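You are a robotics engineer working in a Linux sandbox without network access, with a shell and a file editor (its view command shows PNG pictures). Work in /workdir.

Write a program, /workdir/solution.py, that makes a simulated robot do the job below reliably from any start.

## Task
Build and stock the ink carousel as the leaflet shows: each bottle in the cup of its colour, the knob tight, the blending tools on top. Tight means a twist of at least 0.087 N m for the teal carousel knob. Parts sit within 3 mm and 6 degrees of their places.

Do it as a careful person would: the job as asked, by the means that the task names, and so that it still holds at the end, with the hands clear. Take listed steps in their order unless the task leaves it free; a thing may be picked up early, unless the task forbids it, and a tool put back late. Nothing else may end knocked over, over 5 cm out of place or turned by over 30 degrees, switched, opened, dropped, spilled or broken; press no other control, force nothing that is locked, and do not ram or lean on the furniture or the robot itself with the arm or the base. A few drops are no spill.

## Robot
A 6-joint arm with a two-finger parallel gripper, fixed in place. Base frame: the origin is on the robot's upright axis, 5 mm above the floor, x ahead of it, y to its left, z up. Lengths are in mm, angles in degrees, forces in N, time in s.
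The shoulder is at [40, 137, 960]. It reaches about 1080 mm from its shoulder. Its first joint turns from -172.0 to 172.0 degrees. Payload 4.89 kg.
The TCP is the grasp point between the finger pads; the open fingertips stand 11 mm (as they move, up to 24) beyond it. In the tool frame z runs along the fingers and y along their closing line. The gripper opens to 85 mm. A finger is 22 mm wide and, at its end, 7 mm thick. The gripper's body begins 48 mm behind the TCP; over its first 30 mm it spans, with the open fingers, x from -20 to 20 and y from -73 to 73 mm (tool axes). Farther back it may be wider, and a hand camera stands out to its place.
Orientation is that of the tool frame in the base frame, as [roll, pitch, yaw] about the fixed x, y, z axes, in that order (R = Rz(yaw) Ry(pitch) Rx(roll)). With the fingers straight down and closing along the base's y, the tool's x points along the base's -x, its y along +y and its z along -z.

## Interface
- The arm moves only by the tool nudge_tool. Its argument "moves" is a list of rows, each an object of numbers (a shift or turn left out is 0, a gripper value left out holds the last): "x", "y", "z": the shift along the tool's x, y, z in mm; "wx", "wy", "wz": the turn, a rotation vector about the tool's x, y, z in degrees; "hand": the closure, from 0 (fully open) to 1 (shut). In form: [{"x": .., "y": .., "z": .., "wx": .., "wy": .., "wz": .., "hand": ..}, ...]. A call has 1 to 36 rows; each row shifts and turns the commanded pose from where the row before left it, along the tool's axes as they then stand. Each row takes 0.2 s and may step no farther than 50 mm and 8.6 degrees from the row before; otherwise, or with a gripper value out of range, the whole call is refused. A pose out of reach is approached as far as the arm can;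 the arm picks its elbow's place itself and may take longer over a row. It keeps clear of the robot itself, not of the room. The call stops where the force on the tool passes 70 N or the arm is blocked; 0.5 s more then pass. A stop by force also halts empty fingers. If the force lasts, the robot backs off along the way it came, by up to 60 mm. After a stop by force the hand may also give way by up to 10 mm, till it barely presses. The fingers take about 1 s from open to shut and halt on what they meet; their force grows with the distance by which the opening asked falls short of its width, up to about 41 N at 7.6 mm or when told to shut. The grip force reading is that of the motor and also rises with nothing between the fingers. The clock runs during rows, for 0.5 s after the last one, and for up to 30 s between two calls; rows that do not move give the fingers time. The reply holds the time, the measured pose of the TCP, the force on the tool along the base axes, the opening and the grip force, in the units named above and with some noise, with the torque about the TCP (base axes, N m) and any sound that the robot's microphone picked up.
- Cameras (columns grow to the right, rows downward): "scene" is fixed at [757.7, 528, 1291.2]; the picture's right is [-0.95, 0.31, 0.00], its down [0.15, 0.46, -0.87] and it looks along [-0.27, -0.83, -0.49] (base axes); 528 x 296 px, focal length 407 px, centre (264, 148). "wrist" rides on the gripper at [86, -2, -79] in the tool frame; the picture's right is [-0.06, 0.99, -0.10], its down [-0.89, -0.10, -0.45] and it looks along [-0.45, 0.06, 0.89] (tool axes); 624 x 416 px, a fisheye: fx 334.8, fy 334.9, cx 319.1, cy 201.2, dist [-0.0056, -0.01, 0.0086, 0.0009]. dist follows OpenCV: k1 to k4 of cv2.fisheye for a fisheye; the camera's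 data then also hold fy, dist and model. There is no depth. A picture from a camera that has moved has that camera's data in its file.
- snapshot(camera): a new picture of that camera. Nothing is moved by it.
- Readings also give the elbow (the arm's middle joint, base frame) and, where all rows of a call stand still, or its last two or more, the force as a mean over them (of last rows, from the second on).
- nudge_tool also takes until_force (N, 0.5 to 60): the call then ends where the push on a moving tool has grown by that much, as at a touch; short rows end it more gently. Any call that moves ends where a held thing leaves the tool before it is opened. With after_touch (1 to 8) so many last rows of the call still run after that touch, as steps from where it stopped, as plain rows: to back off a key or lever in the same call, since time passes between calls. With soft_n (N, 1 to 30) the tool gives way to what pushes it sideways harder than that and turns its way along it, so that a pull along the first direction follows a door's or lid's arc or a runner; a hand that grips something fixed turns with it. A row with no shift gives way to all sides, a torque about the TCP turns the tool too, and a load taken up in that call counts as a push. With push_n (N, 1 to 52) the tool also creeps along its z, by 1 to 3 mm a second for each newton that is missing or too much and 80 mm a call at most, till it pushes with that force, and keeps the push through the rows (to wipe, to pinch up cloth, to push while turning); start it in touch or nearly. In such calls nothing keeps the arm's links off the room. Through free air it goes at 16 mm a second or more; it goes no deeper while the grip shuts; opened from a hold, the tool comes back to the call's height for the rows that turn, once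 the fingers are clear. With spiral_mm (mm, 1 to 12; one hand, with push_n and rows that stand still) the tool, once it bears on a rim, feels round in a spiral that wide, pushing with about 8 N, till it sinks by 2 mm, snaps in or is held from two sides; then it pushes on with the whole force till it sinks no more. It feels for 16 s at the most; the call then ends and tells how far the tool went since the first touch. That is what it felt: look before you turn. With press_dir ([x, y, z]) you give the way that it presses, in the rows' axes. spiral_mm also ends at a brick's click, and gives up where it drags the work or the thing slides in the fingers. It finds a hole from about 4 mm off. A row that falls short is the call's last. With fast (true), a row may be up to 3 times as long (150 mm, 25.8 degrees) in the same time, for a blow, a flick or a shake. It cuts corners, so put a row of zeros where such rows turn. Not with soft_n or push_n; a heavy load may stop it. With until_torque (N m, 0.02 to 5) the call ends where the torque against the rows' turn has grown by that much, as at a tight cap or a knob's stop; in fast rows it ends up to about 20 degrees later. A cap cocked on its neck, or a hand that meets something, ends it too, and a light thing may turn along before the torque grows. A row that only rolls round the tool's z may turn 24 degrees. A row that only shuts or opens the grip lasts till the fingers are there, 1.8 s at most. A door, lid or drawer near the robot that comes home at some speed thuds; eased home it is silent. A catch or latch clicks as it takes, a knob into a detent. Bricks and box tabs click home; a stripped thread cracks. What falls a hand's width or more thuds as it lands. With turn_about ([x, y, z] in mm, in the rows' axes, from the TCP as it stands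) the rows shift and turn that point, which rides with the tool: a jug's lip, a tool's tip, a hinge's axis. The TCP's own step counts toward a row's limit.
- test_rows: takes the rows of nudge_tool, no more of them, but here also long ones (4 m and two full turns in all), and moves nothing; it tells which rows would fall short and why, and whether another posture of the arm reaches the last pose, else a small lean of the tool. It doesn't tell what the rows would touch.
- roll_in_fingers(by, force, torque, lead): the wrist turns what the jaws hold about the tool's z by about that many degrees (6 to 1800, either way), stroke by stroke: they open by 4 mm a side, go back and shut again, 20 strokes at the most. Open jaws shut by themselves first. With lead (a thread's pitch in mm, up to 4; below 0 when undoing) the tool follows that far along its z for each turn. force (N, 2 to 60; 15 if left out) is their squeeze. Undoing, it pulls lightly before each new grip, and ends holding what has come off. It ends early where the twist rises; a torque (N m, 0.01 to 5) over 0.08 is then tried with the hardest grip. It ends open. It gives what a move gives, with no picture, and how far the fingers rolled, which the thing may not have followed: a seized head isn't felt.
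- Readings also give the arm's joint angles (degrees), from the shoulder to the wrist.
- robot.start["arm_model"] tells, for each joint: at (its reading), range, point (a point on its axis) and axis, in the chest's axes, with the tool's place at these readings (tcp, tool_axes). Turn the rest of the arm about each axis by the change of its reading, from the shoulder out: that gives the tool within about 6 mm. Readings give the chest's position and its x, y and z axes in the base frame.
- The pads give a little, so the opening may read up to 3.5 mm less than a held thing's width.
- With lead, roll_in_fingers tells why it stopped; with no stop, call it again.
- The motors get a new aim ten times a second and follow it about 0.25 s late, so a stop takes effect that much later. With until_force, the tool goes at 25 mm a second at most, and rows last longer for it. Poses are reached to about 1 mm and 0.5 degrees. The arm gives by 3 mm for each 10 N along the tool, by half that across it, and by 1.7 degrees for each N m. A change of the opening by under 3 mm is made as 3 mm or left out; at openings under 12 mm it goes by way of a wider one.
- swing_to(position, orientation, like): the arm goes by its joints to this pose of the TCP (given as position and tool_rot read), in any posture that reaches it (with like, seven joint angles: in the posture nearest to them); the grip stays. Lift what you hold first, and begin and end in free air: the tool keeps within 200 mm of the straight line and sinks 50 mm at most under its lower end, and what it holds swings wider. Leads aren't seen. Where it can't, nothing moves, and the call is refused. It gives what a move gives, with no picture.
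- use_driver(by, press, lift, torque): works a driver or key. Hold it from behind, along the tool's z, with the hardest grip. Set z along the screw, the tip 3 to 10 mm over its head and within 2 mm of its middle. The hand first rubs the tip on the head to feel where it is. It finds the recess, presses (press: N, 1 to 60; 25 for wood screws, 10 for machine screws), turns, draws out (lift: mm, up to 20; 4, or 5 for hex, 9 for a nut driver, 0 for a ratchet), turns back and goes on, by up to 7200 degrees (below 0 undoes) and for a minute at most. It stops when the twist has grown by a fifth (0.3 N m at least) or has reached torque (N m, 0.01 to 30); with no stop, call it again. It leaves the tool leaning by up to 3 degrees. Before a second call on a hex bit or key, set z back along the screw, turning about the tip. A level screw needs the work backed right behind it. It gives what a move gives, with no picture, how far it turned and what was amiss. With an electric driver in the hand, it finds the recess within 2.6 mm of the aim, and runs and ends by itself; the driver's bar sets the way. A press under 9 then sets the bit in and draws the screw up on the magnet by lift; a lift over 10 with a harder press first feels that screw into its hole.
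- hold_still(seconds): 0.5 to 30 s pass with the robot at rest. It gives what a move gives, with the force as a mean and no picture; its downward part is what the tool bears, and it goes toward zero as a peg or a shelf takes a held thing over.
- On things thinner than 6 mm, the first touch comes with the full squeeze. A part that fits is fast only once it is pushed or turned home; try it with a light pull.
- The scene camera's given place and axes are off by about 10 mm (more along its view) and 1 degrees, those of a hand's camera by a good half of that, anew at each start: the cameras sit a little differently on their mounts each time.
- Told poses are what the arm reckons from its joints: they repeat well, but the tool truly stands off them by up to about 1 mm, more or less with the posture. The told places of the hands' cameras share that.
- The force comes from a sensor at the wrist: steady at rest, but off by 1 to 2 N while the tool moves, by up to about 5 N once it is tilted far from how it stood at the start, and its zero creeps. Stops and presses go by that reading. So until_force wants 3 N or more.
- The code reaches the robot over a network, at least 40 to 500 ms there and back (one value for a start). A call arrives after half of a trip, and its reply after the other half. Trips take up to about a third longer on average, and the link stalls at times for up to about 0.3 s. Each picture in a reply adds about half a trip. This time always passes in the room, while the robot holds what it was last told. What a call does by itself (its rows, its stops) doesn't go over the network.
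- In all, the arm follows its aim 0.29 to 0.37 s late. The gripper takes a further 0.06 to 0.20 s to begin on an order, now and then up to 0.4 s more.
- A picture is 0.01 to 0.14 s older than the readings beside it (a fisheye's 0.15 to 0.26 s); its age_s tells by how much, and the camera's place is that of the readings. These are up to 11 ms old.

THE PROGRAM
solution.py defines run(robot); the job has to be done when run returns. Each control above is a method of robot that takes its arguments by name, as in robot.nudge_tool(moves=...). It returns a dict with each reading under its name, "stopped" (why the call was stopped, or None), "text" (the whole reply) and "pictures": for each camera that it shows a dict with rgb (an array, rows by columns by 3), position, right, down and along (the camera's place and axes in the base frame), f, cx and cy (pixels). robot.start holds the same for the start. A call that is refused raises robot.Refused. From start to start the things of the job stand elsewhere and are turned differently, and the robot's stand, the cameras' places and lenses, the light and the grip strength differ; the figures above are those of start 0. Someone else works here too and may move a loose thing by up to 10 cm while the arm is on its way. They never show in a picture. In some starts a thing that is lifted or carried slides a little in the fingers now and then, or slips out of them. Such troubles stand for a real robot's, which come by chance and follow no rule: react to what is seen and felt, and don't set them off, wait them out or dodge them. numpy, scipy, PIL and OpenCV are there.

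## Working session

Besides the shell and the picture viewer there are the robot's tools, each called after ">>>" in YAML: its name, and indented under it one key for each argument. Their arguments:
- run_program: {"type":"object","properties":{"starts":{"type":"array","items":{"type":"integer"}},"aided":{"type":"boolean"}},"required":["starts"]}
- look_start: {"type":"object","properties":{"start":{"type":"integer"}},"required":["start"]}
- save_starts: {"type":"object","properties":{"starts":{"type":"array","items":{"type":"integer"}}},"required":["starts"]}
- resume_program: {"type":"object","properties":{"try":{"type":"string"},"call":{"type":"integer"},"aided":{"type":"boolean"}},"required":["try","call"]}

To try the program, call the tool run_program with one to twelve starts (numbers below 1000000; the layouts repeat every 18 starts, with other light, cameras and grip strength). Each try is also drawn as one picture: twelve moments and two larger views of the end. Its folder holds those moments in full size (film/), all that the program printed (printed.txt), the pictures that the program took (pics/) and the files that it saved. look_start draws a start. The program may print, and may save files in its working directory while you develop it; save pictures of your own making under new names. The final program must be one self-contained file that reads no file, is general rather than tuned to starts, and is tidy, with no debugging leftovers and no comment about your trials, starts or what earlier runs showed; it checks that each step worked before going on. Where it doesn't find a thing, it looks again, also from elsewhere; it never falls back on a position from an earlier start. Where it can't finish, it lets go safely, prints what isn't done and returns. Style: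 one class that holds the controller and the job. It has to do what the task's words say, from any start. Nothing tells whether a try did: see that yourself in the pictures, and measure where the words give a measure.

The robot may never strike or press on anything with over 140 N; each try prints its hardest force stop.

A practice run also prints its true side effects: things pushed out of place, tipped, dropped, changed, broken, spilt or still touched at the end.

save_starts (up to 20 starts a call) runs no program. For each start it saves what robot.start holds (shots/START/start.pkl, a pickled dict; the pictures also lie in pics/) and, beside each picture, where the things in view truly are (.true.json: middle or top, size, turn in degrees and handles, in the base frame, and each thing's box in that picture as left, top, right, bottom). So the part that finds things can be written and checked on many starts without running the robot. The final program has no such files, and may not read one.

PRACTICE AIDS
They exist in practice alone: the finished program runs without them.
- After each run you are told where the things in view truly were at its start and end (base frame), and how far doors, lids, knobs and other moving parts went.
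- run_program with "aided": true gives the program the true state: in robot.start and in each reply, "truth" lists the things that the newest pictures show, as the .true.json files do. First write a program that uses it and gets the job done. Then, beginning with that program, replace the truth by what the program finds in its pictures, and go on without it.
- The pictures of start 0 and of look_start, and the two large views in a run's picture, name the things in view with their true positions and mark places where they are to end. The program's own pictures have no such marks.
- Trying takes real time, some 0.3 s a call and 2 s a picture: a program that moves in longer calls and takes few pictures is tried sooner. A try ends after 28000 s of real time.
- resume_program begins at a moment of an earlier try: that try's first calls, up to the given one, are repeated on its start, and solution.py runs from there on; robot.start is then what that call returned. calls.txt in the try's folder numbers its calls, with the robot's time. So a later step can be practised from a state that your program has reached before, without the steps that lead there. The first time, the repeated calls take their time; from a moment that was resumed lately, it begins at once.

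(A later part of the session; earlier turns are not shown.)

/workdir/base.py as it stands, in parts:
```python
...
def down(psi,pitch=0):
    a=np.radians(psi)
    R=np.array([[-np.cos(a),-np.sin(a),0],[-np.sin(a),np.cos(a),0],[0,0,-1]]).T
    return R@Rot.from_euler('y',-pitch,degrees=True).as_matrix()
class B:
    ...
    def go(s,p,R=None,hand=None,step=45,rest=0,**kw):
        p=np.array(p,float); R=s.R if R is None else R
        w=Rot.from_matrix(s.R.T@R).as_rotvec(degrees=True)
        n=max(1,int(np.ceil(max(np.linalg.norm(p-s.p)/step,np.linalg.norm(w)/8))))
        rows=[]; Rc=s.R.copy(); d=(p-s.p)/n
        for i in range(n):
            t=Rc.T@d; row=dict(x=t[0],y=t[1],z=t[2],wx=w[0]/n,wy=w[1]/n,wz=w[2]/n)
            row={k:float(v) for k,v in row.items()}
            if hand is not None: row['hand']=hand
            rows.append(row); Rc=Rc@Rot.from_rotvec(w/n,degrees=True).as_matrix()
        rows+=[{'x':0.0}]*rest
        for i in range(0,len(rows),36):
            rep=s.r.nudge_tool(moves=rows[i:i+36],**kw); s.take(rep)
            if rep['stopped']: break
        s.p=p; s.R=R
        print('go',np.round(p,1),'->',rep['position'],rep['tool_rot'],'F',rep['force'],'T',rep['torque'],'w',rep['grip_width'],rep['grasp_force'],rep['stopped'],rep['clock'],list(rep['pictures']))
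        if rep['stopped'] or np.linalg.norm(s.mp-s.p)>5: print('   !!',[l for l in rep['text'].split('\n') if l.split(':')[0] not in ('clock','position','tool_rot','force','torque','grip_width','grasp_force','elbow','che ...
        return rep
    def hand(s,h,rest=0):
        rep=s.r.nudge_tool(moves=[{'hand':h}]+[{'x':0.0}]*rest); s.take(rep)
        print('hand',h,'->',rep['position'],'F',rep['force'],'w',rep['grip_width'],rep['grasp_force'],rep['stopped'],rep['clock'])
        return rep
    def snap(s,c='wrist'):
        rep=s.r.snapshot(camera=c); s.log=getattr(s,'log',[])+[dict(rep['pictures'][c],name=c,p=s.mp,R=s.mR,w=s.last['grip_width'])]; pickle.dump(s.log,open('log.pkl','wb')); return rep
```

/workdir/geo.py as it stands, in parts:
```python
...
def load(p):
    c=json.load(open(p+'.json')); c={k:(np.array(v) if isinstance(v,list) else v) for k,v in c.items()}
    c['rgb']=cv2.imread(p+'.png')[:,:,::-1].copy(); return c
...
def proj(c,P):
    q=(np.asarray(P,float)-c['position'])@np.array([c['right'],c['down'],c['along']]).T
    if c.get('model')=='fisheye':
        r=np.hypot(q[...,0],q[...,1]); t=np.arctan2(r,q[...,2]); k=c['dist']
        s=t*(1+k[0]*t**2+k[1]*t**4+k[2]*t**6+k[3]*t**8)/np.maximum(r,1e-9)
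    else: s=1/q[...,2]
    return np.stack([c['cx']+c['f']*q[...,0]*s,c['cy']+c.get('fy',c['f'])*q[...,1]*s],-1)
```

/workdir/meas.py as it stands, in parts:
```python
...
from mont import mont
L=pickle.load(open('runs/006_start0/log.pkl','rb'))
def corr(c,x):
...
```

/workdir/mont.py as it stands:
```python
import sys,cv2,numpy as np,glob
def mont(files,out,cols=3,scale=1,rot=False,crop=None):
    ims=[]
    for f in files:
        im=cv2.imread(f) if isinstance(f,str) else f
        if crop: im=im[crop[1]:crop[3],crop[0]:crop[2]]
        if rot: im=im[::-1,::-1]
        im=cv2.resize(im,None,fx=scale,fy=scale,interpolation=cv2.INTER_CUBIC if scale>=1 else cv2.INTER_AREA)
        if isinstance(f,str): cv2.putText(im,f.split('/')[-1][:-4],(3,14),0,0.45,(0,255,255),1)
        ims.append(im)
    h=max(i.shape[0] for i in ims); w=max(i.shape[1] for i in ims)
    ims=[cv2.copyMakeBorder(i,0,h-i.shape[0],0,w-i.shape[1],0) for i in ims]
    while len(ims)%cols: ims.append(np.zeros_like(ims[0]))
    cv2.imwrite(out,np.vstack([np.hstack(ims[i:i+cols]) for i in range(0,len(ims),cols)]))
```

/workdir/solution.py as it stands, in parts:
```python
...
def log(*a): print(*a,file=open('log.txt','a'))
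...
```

```bash
cd /workdir; cp solution.py survey_collect.py; cat > m3.py <<'E'
import pickle,glob
from geo import *
from mont import *
ims=[]
for i in range(18):
    d=glob.glob(f'runs/00[78]_start{i}')[0]
    L=pickle.load(open(d+'/log.pkl','rb')); T=pickle.load(open(d+'/truth.pkl','rb'))
    f=np.array(T[0]['centre']); a=np.arctan2(f[1],f[0]); e=np.array([np.cos(a),np.sin(a),0]); t=np.array([np.sin(a),-np.cos(a),0])
    u,v=np.meshgrid(np.arange(-800,800,2.5),np.arange(1080,330,-2.5))
    P=u[...,None]*t+v[...,None]*e+[0,0,T[0]['foot_top_z'][0]]
    S=[]
    for c in L[:11]:
        uv=proj(c,P).astype(np.float32); im=cv2.remap(c['rgb'][:,:,::-1].astype(np.float32),uv[...,0],uv[...,1],cv2.INTER_LINEAR,borderValue=(np.nan,)*3)
        im[(uv[...,1]>260)&(abs(uv[...,0]-320)>90)]=np.nan
        S.append(im)
    im=np.nan_to_num(np.nanmedian(S,0)).astype(np.uint8); cv2.putText(im,str(i),(5,20),0,.7,(0,255,255),2); ims.append(im)
mont(ims,'v/a.png',3)
E
python3 -W ignore m3.py; grep -h -B1 '!!' runs/00[78]*/log.txt | cut -c1-300 | head
```

```text
go [-127.7 -586.3 1090. ] -> [-49.4, -587.3, 1089.8] [179.7, 0.0, 85.4] F [-0.3, 0.1, 0.6] T [0.02, -0.05, 0.0] w 85.2 0.1 None 18.9 []
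   !! ['joint angles: [-113.6, 12.6, 0.0, 83.6, 96.1, 89.7, -19.0]', "out of reach, approached as far as the arm can: row 5 (row 5: the arm would meet the robot's body; short by 36.0 mm and 4.0 degrees)", "joints allow a turn about the tool's z of: [190.0, -150.0]"]
go [  -4. -790. 1090.] -> [-49.1, -587.3, 1089.9] [179.8, 0.0, 85.4] F [-0.2, 0.2, 0.2] T [0.01, -0.02, 0.0] w 85.2 0.2 None 20.7 []
   !! ['joint angles: [-113.6, 12.6, 0.0, 83.6, 96.1, 89.8, -19.0]', "out of reach, approached as far as the arm can: row 1 (row 1: the arm would meet the robot's body; short by 42.0 mm and 2.0 degrees)", "joints allow a turn about the tool's z of: [190.0, -150.0]"]
--
go [-258.6 -541.4 1090. ] -> [-37.4, -594.9, 1089.8] [179.7, -0.1, 86.4] F [0.3, 0.1, 0.3] T [0.0, 0.03, 0.01] w 85.2 0.1 None 14.1 []
   !! ['joint angles: [-112.3, 13.4, 0.0, 82.6, 95.8, 89.7, -18.7]', "out of reach, approached as far as the arm can: row 1 (row 1: the arm would meet the robot's body; short by 19.0 mm and 2.0 degrees)", "joints allow a turn about the tool's z of: [190.0, -150.0]"]
go [-184.9 -768.1 1090. ] -> [-37.2, -595.0, 1089.7] [179.7, -0.1, 86.4] F [0.3, 0.3, 0.4] T [-0.04, 0.04, 0.01] w 85.2 0.1 None 15.3 []
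   !! ['joint angles: [-112.2, 13.4, 0.0, 82.6, 95.8, 89.8, -18.7]', "out of reach, approached as far as the arm can: row 1 (row 1: the arm would meet the robot's body; short by 38.0 mm and 2.0 degrees)", "joints allow a turn about the tool's z of: [190.0, -150.0]"]
go [ 143.5 -776.9 1090. ] -> [-37.2, -595.0, 1089.7] [179.7, -0.1, 86.4] F [0.3, 0.1, 0.3] T [0.01, 0.03, 0.0] w 85.2 0.1 None 16.6 []
```

View /workdir/v/a.png

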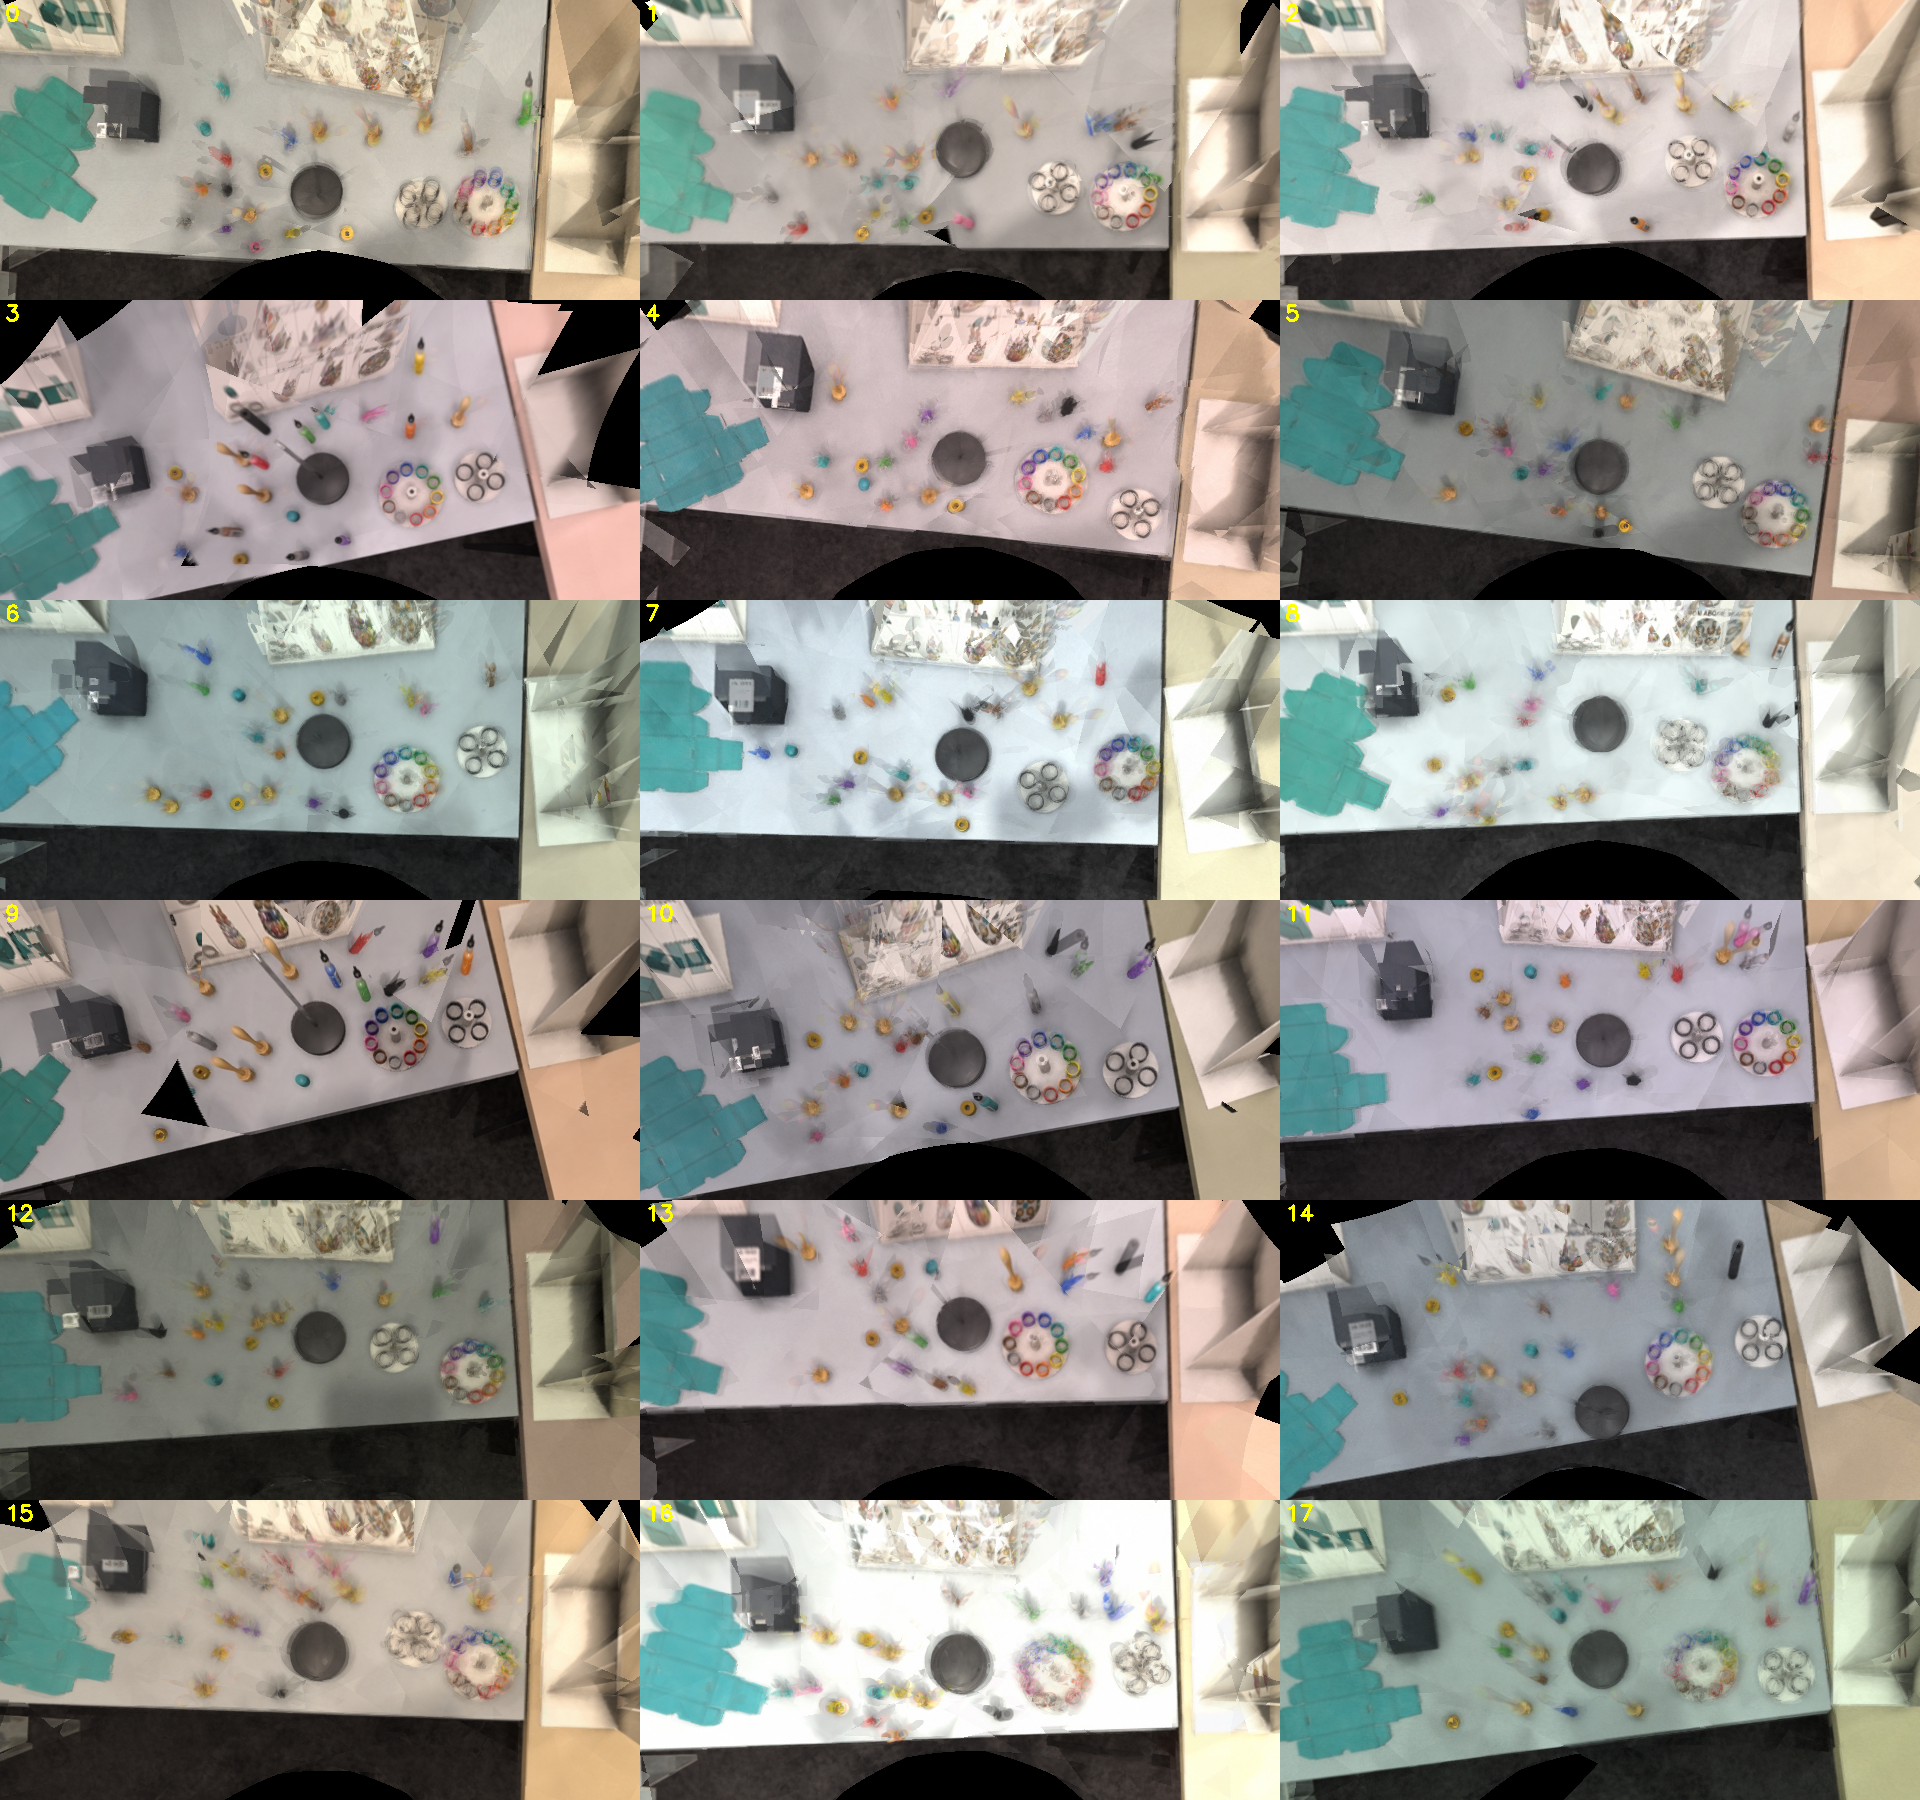

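```bash
cd /workdir
sed 's/^        print(/        log(/; s/: print(/: log(/' base.py > solution.py; cat >> solution.py <<'E'
def log(*a): print(*a,file=open('log.txt','a'))
def run(robot):
    b=B(robot)
    pol=lambda r,a,z:np.array([r*np.cos(np.radians(a)),r*np.sin(np.radians(a)),z])
    b.go(pol(650,-60,1050),down(-60))
    def test(poses):
        p,R=b.p,b.R; rows=[]
        for q,S in poses:
            t=R.T@(q-p); w=Rot.from_matrix(R.T@S).as_rotvec(degrees=True); p,R=q,S
            rows.append(dict(zip(('x','y','z','wx','wy','wz'),map(float,np.r_[t,w]))))
        return robot.test_rows(moves=rows)
    log(test([(pol(700,-70,900),down(-70))]))
    for z in (770,900,1050):
        for r in (550,650,750,850,950,1030):
            log(z,r,test([(pol(r,-85,z),down(-85))]+[(pol(r,a,z),down(-85)) for a in range(-92,-112,-1)])['text'][:170])
    for z in (770,900,1050):
        log(z,test([(pol(r,-80,z),down(-80)) for r in range(960,1150,10)])['text'][:400])
    log(test([(pol(750,-104,780),down(-70))]))
    s=0.943; Z=735.2; post=np.array([523.7,-291.8,Z])
    def at(P,g,R): return np.array(P)-R@np.array(g)
    W=lambda w:1-w/85.2
    R=down(-35,38); g=[7.0,0,21.3]
    ring=np.array([395.6,-307.9,Z+5.2])
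    b.go(at(ring+[0,0,200],g,R),R,W(44)); b.go(at(ring+[0,0,20],g,R),rest=1); b.snap()
    b.go(at(ring,g,R),step=4,until_force=5); b.snap()
    b.hand(W(28),1); b.snap()
    b.go(b.p+[0,0,200],rest=1); b.snap()
    b.go(at(post+[0,0,200],g,R)); b.go(at(post+[0,0,172*s+9],g,R),rest=1); b.snap(); b.snap('scene')
    for z in (160,152,146,140,120,90,60,40,25,10):
        rep=b.go(at(post+[0,0,z],g,R),step=2,until_force=5); b.snap()
        if rep['stopped']: break
    b.snap('scene')
    b.hand(W(44),1); b.snap()
    b.go(b.p+[0,0,200],rest=1); b.snap()
E
```

```text
(no output)
```

>>> run_program:
  starts: [0]
  aided: true

```text
start 0: the program ran to its end; ended at 42 s after 46 calls; force stops 0; side effects: none; picture: runs/009_start0/film.png
truly, at the start (base frame, mm): carousel foot middle [524.0, -292.0, 816.0], turned 66.0 degrees; large carousel tray middle [286.0, -641.0, 752.0], turned -137.0 degrees; black spacer tube middle [636.0, -100.0, 764.0], turned -161.0 degrees; small carousel tray middle [365.0, -500.0, 748.0], turned -110.0 degrees; brass glide ring middle [635.0, -207.0, 739.0], turned -93.0 degrees; brass glide ring middle [396.0, -308.0, 739.0], turned -24.0 degrees; sealed red ink bottle middle [701.0, -134.0, 769.0], turned 41.0 degrees; sealed orange ink bottle middle [666.0, -47.0, 769.0], turned 0.0 degrees; sealed yellow ink bottle middle [468.0, -185.0, 769.0], turned 106.0 degrees; sealed green ink bottle middle [429.0, -826.0, 769.0], turned -140.0 degrees; sealed teal ink bottle middle [852.0, -212.0, 769.0], turned 62.0 degrees; sealed blue ink bottle middle [662.0, -294.0, 769.0], turned 109.0 degrees; sealed purple ink bottle middle [553.0, -52.0, 769.0], turned -92.0 degrees; sealed pink ink bottle middle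 [484.0, -92.0, 769.0], turned 34.0 degrees; sealed brown ink bottle middle [432.0, -666.0, 769.0], turned 32.0 degrees; sealed grey ink bottle middle [615.0, 27.0, 769.0], turned 164.0 degrees
truly, at the end (base frame, mm): carousel foot middle [524.0, -292.0, 816.0], turned 66.0 degrees; large carousel tray middle [286.0, -641.0, 752.0], turned -137.0 degrees; black spacer tube middle [636.0, -100.0, 764.0], turned -161.0 degrees; small carousel tray middle [365.0, -500.0, 748.0], turned -110.0 degrees; brass glide ring middle [635.0, -207.0, 739.0], turned -93.0 degrees; brass glide ring middle [524.0, -291.0, 754.0], turned -21.0 degrees; sealed red ink bottle middle [701.0, -134.0, 769.0], turned 41.0 degrees; sealed orange ink bottle middle [666.0, -47.0, 769.0], turned 0.0 degrees; sealed yellow ink bottle middle [468.0, -185.0, 769.0], turned 106.0 degrees; sealed green ink bottle middle [429.0, -826.0, 769.0], turned -140.0 degrees; sealed teal ink bottle middle [852.0, -212.0, 769.0], turned 62.0 degrees; sealed blue ink bottle middle [662.0, -294.0, 769.0], turned 109.0 degrees; sealed purple ink bottle middle [553.0, -52.0, 769.0], turned -92.0 degrees; sealed pink ink bottle middle [484.0, -92.0, 769.0], turned 34.0 degrees; sealed brown ink bottle middle [432.0, -666.0, 769.0], turned 32.0 degrees; sealed grey ink bottle middle [615.0, 27.0, 769.0], turned 164.0 degrees
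```

```bash
cd /workdir; d=$(ls -d runs/* | tail -1); cut -c1-420 $d/log.txt; python3 -c "
import pickle
from mont import *
L=[c['rgb'][:,:,::-1].copy() for c in pickle.load(open('$d/log.pkl','rb')) if c['name']=='wrist']
mont([L[i] for i in (1,2,3,4,5,-4,-3,-2)],'v/a.png',4,2,True,(220,140,430,350))"
```

```text
go [ 325.  -562.9 1050. ] -> [325.5, -562.9, 1050.8] [-179.9, -0.1, 119.9] F [-0.6, 0.6, 0.8] T [-0.06, -0.09, 0.0] w 85.2 0.2 None 4.6 []
{'stopped': None, 'text': 'every row is in reach', 'every row is in reach': '', 'truth': [{'name': 'carousel foot', 'centre': [524.0, -292.0, 816.0], 'size': [128.0, 128.0, 162.0], 'yaw': 66.0, 'tilt': 0, 'foot_top_z': [735.0, 897.0]}, {'name': 'large carousel tray', 'centre': [286.0, -641.0, 752.0], 'size': [160.0, 160.0, 34.0], 'yaw': -137.0, 'tilt': 0, 'foot_top_z': [735.0, 769.0]}, {'name': 'black spacer tube', '
770 550 would fall short: row 2, 3, 4, 5, 6, 7, 8, 9, 10, 11, 12, 13, 14, 15, 16, 17, 18, 19, 20, 21 (row 2: the arm would meet the robot's body; short by 15.0 mm and 0.0 degrees
770 650 would fall short: row 10, 11, 12, 13, 14, 15, 16, 17, 18, 19, 20, 21 (row 10: the arm would meet the robot's body; short by 11.0 mm and 0.0 degrees; no clear posture reac
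770 750 every row is in reach
770 850 every row is in reach
770 950 would fall short: row 1, 2, 3, 4, 5, 6, 7, 8, 9, 10, 11, 12, 13, 14, 15, 16, 17, 18, 19, 20, 21 (row 1: joint 3 at its end (1 is at the shoulder); short by 31.0 mm and 1.
770 1030 would fall short: row 1, 2, 3, 4, 5, 6, 7, 8, 9, 10, 11, 12, 13, 14, 15, 16, 17, 18, 19, 20, 21 (row 1: joint 3 at its end (1 is at the shoulder); short by 141.0 mm and 6
900 550 would fall short: row 2, 3, 4, 5, 6, 7, 8, 9, 10, 11, 12, 13, 14, 15, 16, 17, 18, 19, 20, 21 (row 2: the arm would meet the robot's body; short by 14.0 mm and 0.0 degrees
900 650 would fall short: row 5, 6, 7, 8, 9, 10, 11, 12, 13, 14, 15, 16, 17, 18, 19, 20, 21 (row 5: the arm would meet the robot's body; short by 11.0 mm and 0.0 degrees; no clea
900 750 would fall short: row 14, 15, 16, 17, 18, 19, 20, 21 (row 14: the arm would meet the robot's body; short by 13.0 mm and 0.0 degrees; no clear posture reaches the last pos
900 850 every row is in reach
900 950 would fall short: row 1, 2, 3, 4, 5, 6, 7, 8, 9, 10, 11, 12, 13, 14, 15, 16, 17, 18, 19, 20, 21 (row 1: joint 3 at its end (1 is at the shoulder); short by 55.0 mm and 2.
900 1030 would fall short: row 1, 2, 3, 4, 5, 6, 7, 8, 9, 10, 11, 12, 13, 14, 15, 16, 17, 18, 19, 20, 21 (row 1: joint 3 at its end (1 is at the shoulder); short by 158.0 mm and 7
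1050 550 would fall short: row 5, 6, 7, 8, 9, 10, 11, 12, 13, 14, 15, 16, 17, 18, 19, 20, 21 (row 5: the arm would meet the robot's body; short by 5.0 mm and 0.0 degrees; no clear
1050 650 would fall short: row 2, 3, 4, 5, 6, 7, 8, 9, 10, 11, 12, 13, 14, 15, 16, 17, 18, 19, 20, 21 (row 2: the arm would meet the robot's body; short by 4.0 mm and 0.0 degrees;
1050 750 would fall short: row 10, 11, 12, 13, 14, 15, 16, 17, 18, 19, 20, 21 (row 10: the arm would meet the robot's body; short by 6.0 mm and 0.0 degrees; no clear posture reach
1050 850 would fall short: row 9, 10, 11, 12, 13, 14, 15, 16, 17, 18, 19, 20, 21 (row 9: joint 3 at its end (1 is at the shoulder); short by 8.0 mm and 0.0 degrees; no clear postu
1050 950 would fall short: row 1, 2, 3, 4, 5, 6, 7, 8, 9, 10, 11, 12, 13, 14, 15, 16, 17, 18, 19, 20, 21 (row 1: joint 3 at its end (1 is at the shoulder); short by 109.0 mm and 6
1050 1030 would fall short: row 1, 2, 3, 4, 5, 6, 7, 8, 9, 10, 11, 12, 13, 14, 15, 16, 17, 18, 19, 20, 21 (row 1: joint 3 at its end (1 is at the shoulder); short by 197.0 mm and 9
770 would fall short: row 1, 2, 3, 4, 5, 6, 7, 8, 9, 10, 11, 12, 13, 14, 15, 16, 17, 18, 19 (row 1: joint 3 at its end (1 is at the shoulder); short by 37.0 mm and 1.0 degrees; no clear posture reaches the last pose from here)
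900 would fall short: row 1, 2, 3, 4, 5, 6, 7, 8, 9, 10, 11, 12, 13, 14, 15, 16, 17, 18, 19 (row 1: joint 3 at its end (1 is at the shoulder); short by 59.0 mm and 2.0 degrees; no clear posture reaches the last pose from here)
1050 would fall short: row 1, 2, 3, 4, 5, 6, 7, 8, 9, 10, 11, 12, 13, 14, 15, 16, 17, 18, 19 (row 1: joint 3 at its end (1 is at the shoulder); short by 109.0 mm and 5.0 degrees; no clear posture reaches the last pose from here)
{'stopped': None, 'text': 'every row is in reach', 'every row is in reach': '', 'truth': [{'name': 'carousel foot', 'centre': [524.0, -292.0, 816.0], 'size': [128.0, 128.0, 162.0], 'yaw': 66.0, 'tilt': 0, 'foot_top_z': [735.0, 897.0]}, {'name': 'large carousel tray', 'centre': [286.0, -641.0, 752.0], 'size': [160.0, 160.0, 34.0], 'yaw': -137.0, 'tilt': 0, 'foot_top_z': [735.0, 769.0]}, {'name': 'black spacer tube', '
go [ 389.4 -303.5  961.5] -> [390.6, -302.8, 962.0] [-179.7, 38.1, 145.0] F [1.3, -1.2, 0.1] T [0.16, 0.18, 0.05] w 43.9 0.1 None 16.1 []
go [ 389.4 -303.5  781.5] -> [390.2, -303.7, 781.8] [-179.9, 37.9, 144.8] F [1.2, -1.4, -0.3] T [0.17, 0.13, 0.07] w 43.9 0.1 None 18.1 []
go [ 389.4 -303.5  761.5] -> [390.4, -303.4, 761.7] [-179.9, 37.9, 144.8] F [0.5, -0.9, 0.3] T [0.14, 0.11, 0.07] w 43.9 0.1 None 20.7 []
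hand 0.6713615023474179 -> [390.4, -303.4, 761.8] F [0.6, -1.2, 0.7] w 31.2 19.7 None 22.9
go [ 389.4 -303.5  961.5] -> [390.1, -303.2, 961.9] [180.0, 37.9, 144.8] F [0.6, -1.1, -1.2] T [0.12, 0.07, 0.07] w 31.2 19.7 None 25.7 []
go [ 517.5 -287.4  956.3] -> [518.5, -286.8, 956.8] [180.0, 37.9, 144.8] F [0.9, -0.8, -1.0] T [0.07, 0.09, 0.04] w 31.2 19.4 None 27.9 []
go [ 517.5 -287.4  927.5] -> [518.6, -286.8, 927.7] [180.0, 37.9, 144.8] F [1.3, -1.0, -1.4] T [0.09, 0.12, 0.05] w 31.2 19.7 None 29.4 []
go [ 517.5 -287.4  916.3] -> [518.6, -287.2, 916.7] [180.0, 37.9, 144.8] F [1.0, -0.5, -0.6] T [0.07, 0.13, 0.04] w 31.2 19.2 None 32.8 []
go [ 517.5 -287.4  908.3] -> [518.2, -287.4, 912.1] [180.0, 37.9, 144.8] F [0.9, -0.8, -0.8] T [0.1, 0.12, 0.04] w 31.2 19.3 stopped in row 4: the force on the tool changed by as much as was asked; the commanded pose now lies on the row's line, as far along as the tool got 35.3 []
   !! ['joint angles: [-50.9, 11.3, 0.0, 137.1, 185.2, 80.5, -12.5]', "joints allow a turn about the tool's z of: [180.0, -160.0]", "stopped in row 4: the force on the tool changed by as much as was asked; the commanded pose now lies on the row's line, as far along as the tool got"]
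hand 0.4835680751173709 -> [518.2, -287.5, 912.2] F [0.7, -0.9, -0.5] w 43.7 0.0 None 38.3
go [ 518.2 -287.4 1112.1] -> [519.0, -286.8, 1112.1] [180.0, 37.9, 144.8] F [0.4, -1.3, -0.5] T [0.13, 0.06, 0.09] w 43.7 0.1 None 41.1 []
```

View /workdir/v/a.png

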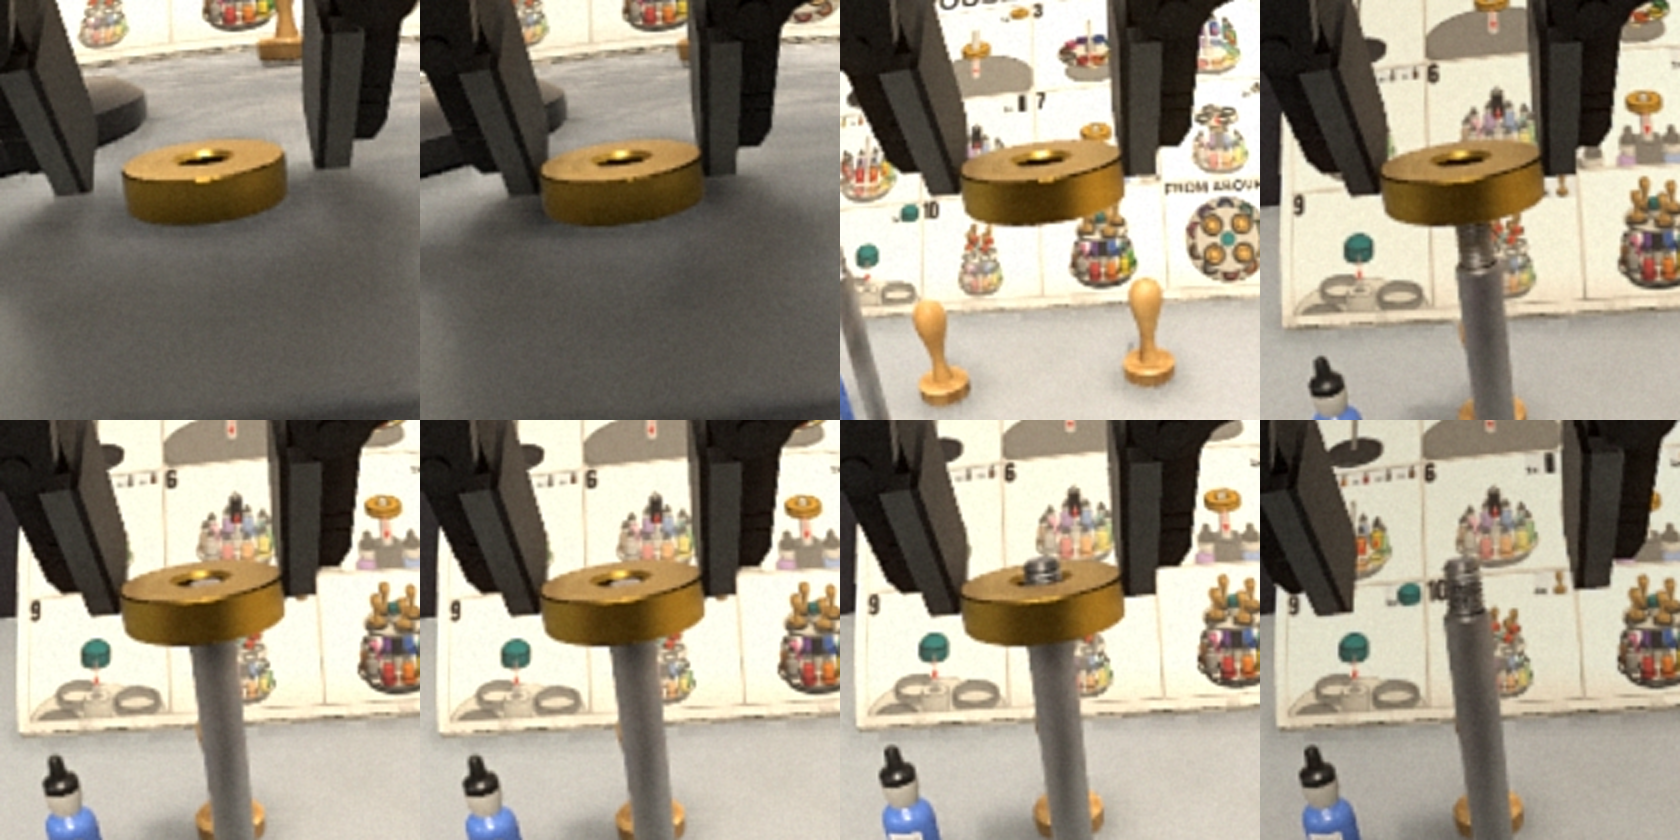

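```bash
cd /workdir && ls && cat geo.py mont.py base.py
```

```text
base.py
cal0.npy
geo.py
m1.py
m2.py
m3.py
meas.py
mont.py
pics
runs
shots
solution.py
start0
survey_collect.py
v
import numpy as np, json, cv2
def load(p):
    c=json.load(open(p+'.json')); c={k:(np.array(v) if isinstance(v,list) else v) for k,v in c.items()}
    c['rgb']=cv2.imread(p+'.png')[:,:,::-1].copy(); return c
def ray(c,uv):
    uv=np.asarray(uv,float)
    x=(uv[...,0]-c['cx'])/c['f']; y=(uv[...,1]-c['cy'])/c.get('fy',c['f'])
    if c.get('model')=='fisheye':
        td=np.hypot(x,y); t=td.copy(); k=c['dist']
        for _ in range(8): t=td/(1+k[0]*t**2+k[1]*t**4+k[2]*t**6+k[3]*t**8)
        s=np.sin(t)/np.maximum(td,1e-9); d=np.stack([x*s,y*s,np.cos(t)],-1)
    else:
        d=np.stack([x,y,np.ones_like(x)],-1); d/=np.linalg.norm(d,axis=-1,keepdims=True)
    return d@np.array([c['right'],c['down'],c['along']])
def onz(c,uv,z):
    d=ray(c,uv); return c['position']+d*((z-c['position'][2])/d[...,2])[...,None]
def proj(c,P):
    q=(np.asarray(P,float)-c['position'])@np.array([c['right'],c['down'],c['along']]).T
    if c.get('model')=='fisheye':
        r=np.hypot(q[...,0],q[...,1]); t=np.arctan2(r,q[...,2]); k=c['dist']
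        s=t*(1+k[0]*t**2+k[1]*t**4+k[2]*t**6+k[3]*t**8)/np.maximum(r,1e-9)
    else: s=1/q[...,2]
    return np.stack([c['cx']+c['f']*q[...,0]*s,c['cy']+c.get('fy',c['f'])*q[...,1]*s],-1)
import sys,cv2,numpy as np,glob
def mont(files,out,cols=3,scale=1,rot=False,crop=None):
    ims=[]
    for f in files:
        im=cv2.imread(f) if isinstance(f,str) else f
        if crop: im=im[crop[1]:crop[3],crop[0]:crop[2]]
        if rot: im=im[::-1,::-1]
        im=cv2.resize(im,None,fx=scale,fy=scale,interpolation=cv2.INTER_CUBIC if scale>=1 else cv2.INTER_AREA)
        if isinstance(f,str): cv2.putText(im,f.split('/')[-1][:-4],(3,14),0,0.45,(0,255,255),1)
        ims.append(im)
    h=max(i.shape[0] for i in ims); w=max(i.shape[1] for i in ims)
    ims=[cv2.copyMakeBorder(i,0,h-i.shape[0],0,w-i.shape[1],0) for i in ims]
    while len(ims)%cols: ims.append(np.zeros_like(ims[0]))
    cv2.imwrite(out,np.vstack([np.hstack(ims[i:i+cols]) for i in range(0,len(ims),cols)]))
import numpy as np, cv2, pickle
from scipy.spatial.transform import Rotation as Rot
def down(psi,pitch=0):
    a=np.radians(psi)
    R=np.array([[-np.cos(a),-np.sin(a),0],[-np.sin(a),np.cos(a),0],[0,0,-1]]).T
    return R@Rot.from_euler('y',-pitch,degrees=True).as_matrix()
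class B:
    def __init__(s,robot):
        s.r=robot; s.take(robot.start); s.p=s.mp.copy(); s.R=s.mR.copy()
    def take(s,rep):
        s.last=rep; s.mp=np.array(rep['position'],float); s.mR=Rot.from_euler('xyz',rep['tool_rot'],degrees=True).as_matrix()
    def sync(s): s.p=s.mp.copy(); s.R=s.mR.copy()
    def go(s,p,R=None,hand=None,step=45,rest=0,**kw):
        p=np.array(p,float); R=s.R if R is None else R
        w=Rot.from_matrix(s.R.T@R).as_rotvec(degrees=True)
        n=max(1,int(np.ceil(max(np.linalg.norm(p-s.p)/step,np.linalg.norm(w)/8))))
        rows=[]; Rc=s.R.copy(); d=(p-s.p)/n
        for i in range(n):
            t=Rc.T@d; row=dict(x=t[0],y=t[1],z=t[2],wx=w[0]/n,wy=w[1]/n,wz=w[2]/n)
            row={k:float(v) for k,v in row.items()}
            if hand is not None: row['hand']=hand
            rows.append(row); Rc=Rc@Rot.from_rotvec(w/n,degrees=True).as_matrix()
        rows+=[{'x':0.0}]*rest
        for i in range(0,len(rows),36):
            rep=s.r.nudge_tool(moves=rows[i:i+36],**kw); s.take(rep)
            if rep['stopped']: break
        s.p=p; s.R=R
        print('go',np.round(p,1),'->',rep['position'],rep['tool_rot'],'F',rep['force'],'T',rep['torque'],'w',rep['grip_width'],rep['grasp_force'],rep['stopped'],rep['clock'],list(rep['pictures']))
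        if rep['stopped'] or np.linalg.norm(s.mp-s.p)>5: print('   !!',[l for l in rep['text'].split('\n') if l.split(':')[0] not in ('clock','position','tool_rot','force','torque','grip_width','grasp_force','elbow','chest position','chest axes')]); s.sync()
        return rep
    def hand(s,h,rest=0):
        rep=s.r.nudge_tool(moves=[{'hand':h}]+[{'x':0.0}]*rest); s.take(rep)
        print('hand',h,'->',rep['position'],'F',rep['force'],'w',rep['grip_width'],rep['grasp_force'],rep['stopped'],rep['clock'])
        return rep
    def snap(s,c='wrist'):
        rep=s.r.snapshot(camera=c); s.log=getattr(s,'log',[])+[dict(rep['pictures'][c],name=c,p=s.mp,R=s.mR,w=s.last['grip_width'])]; pickle.dump(s.log,open('log.pkl','wb')); return rep
```

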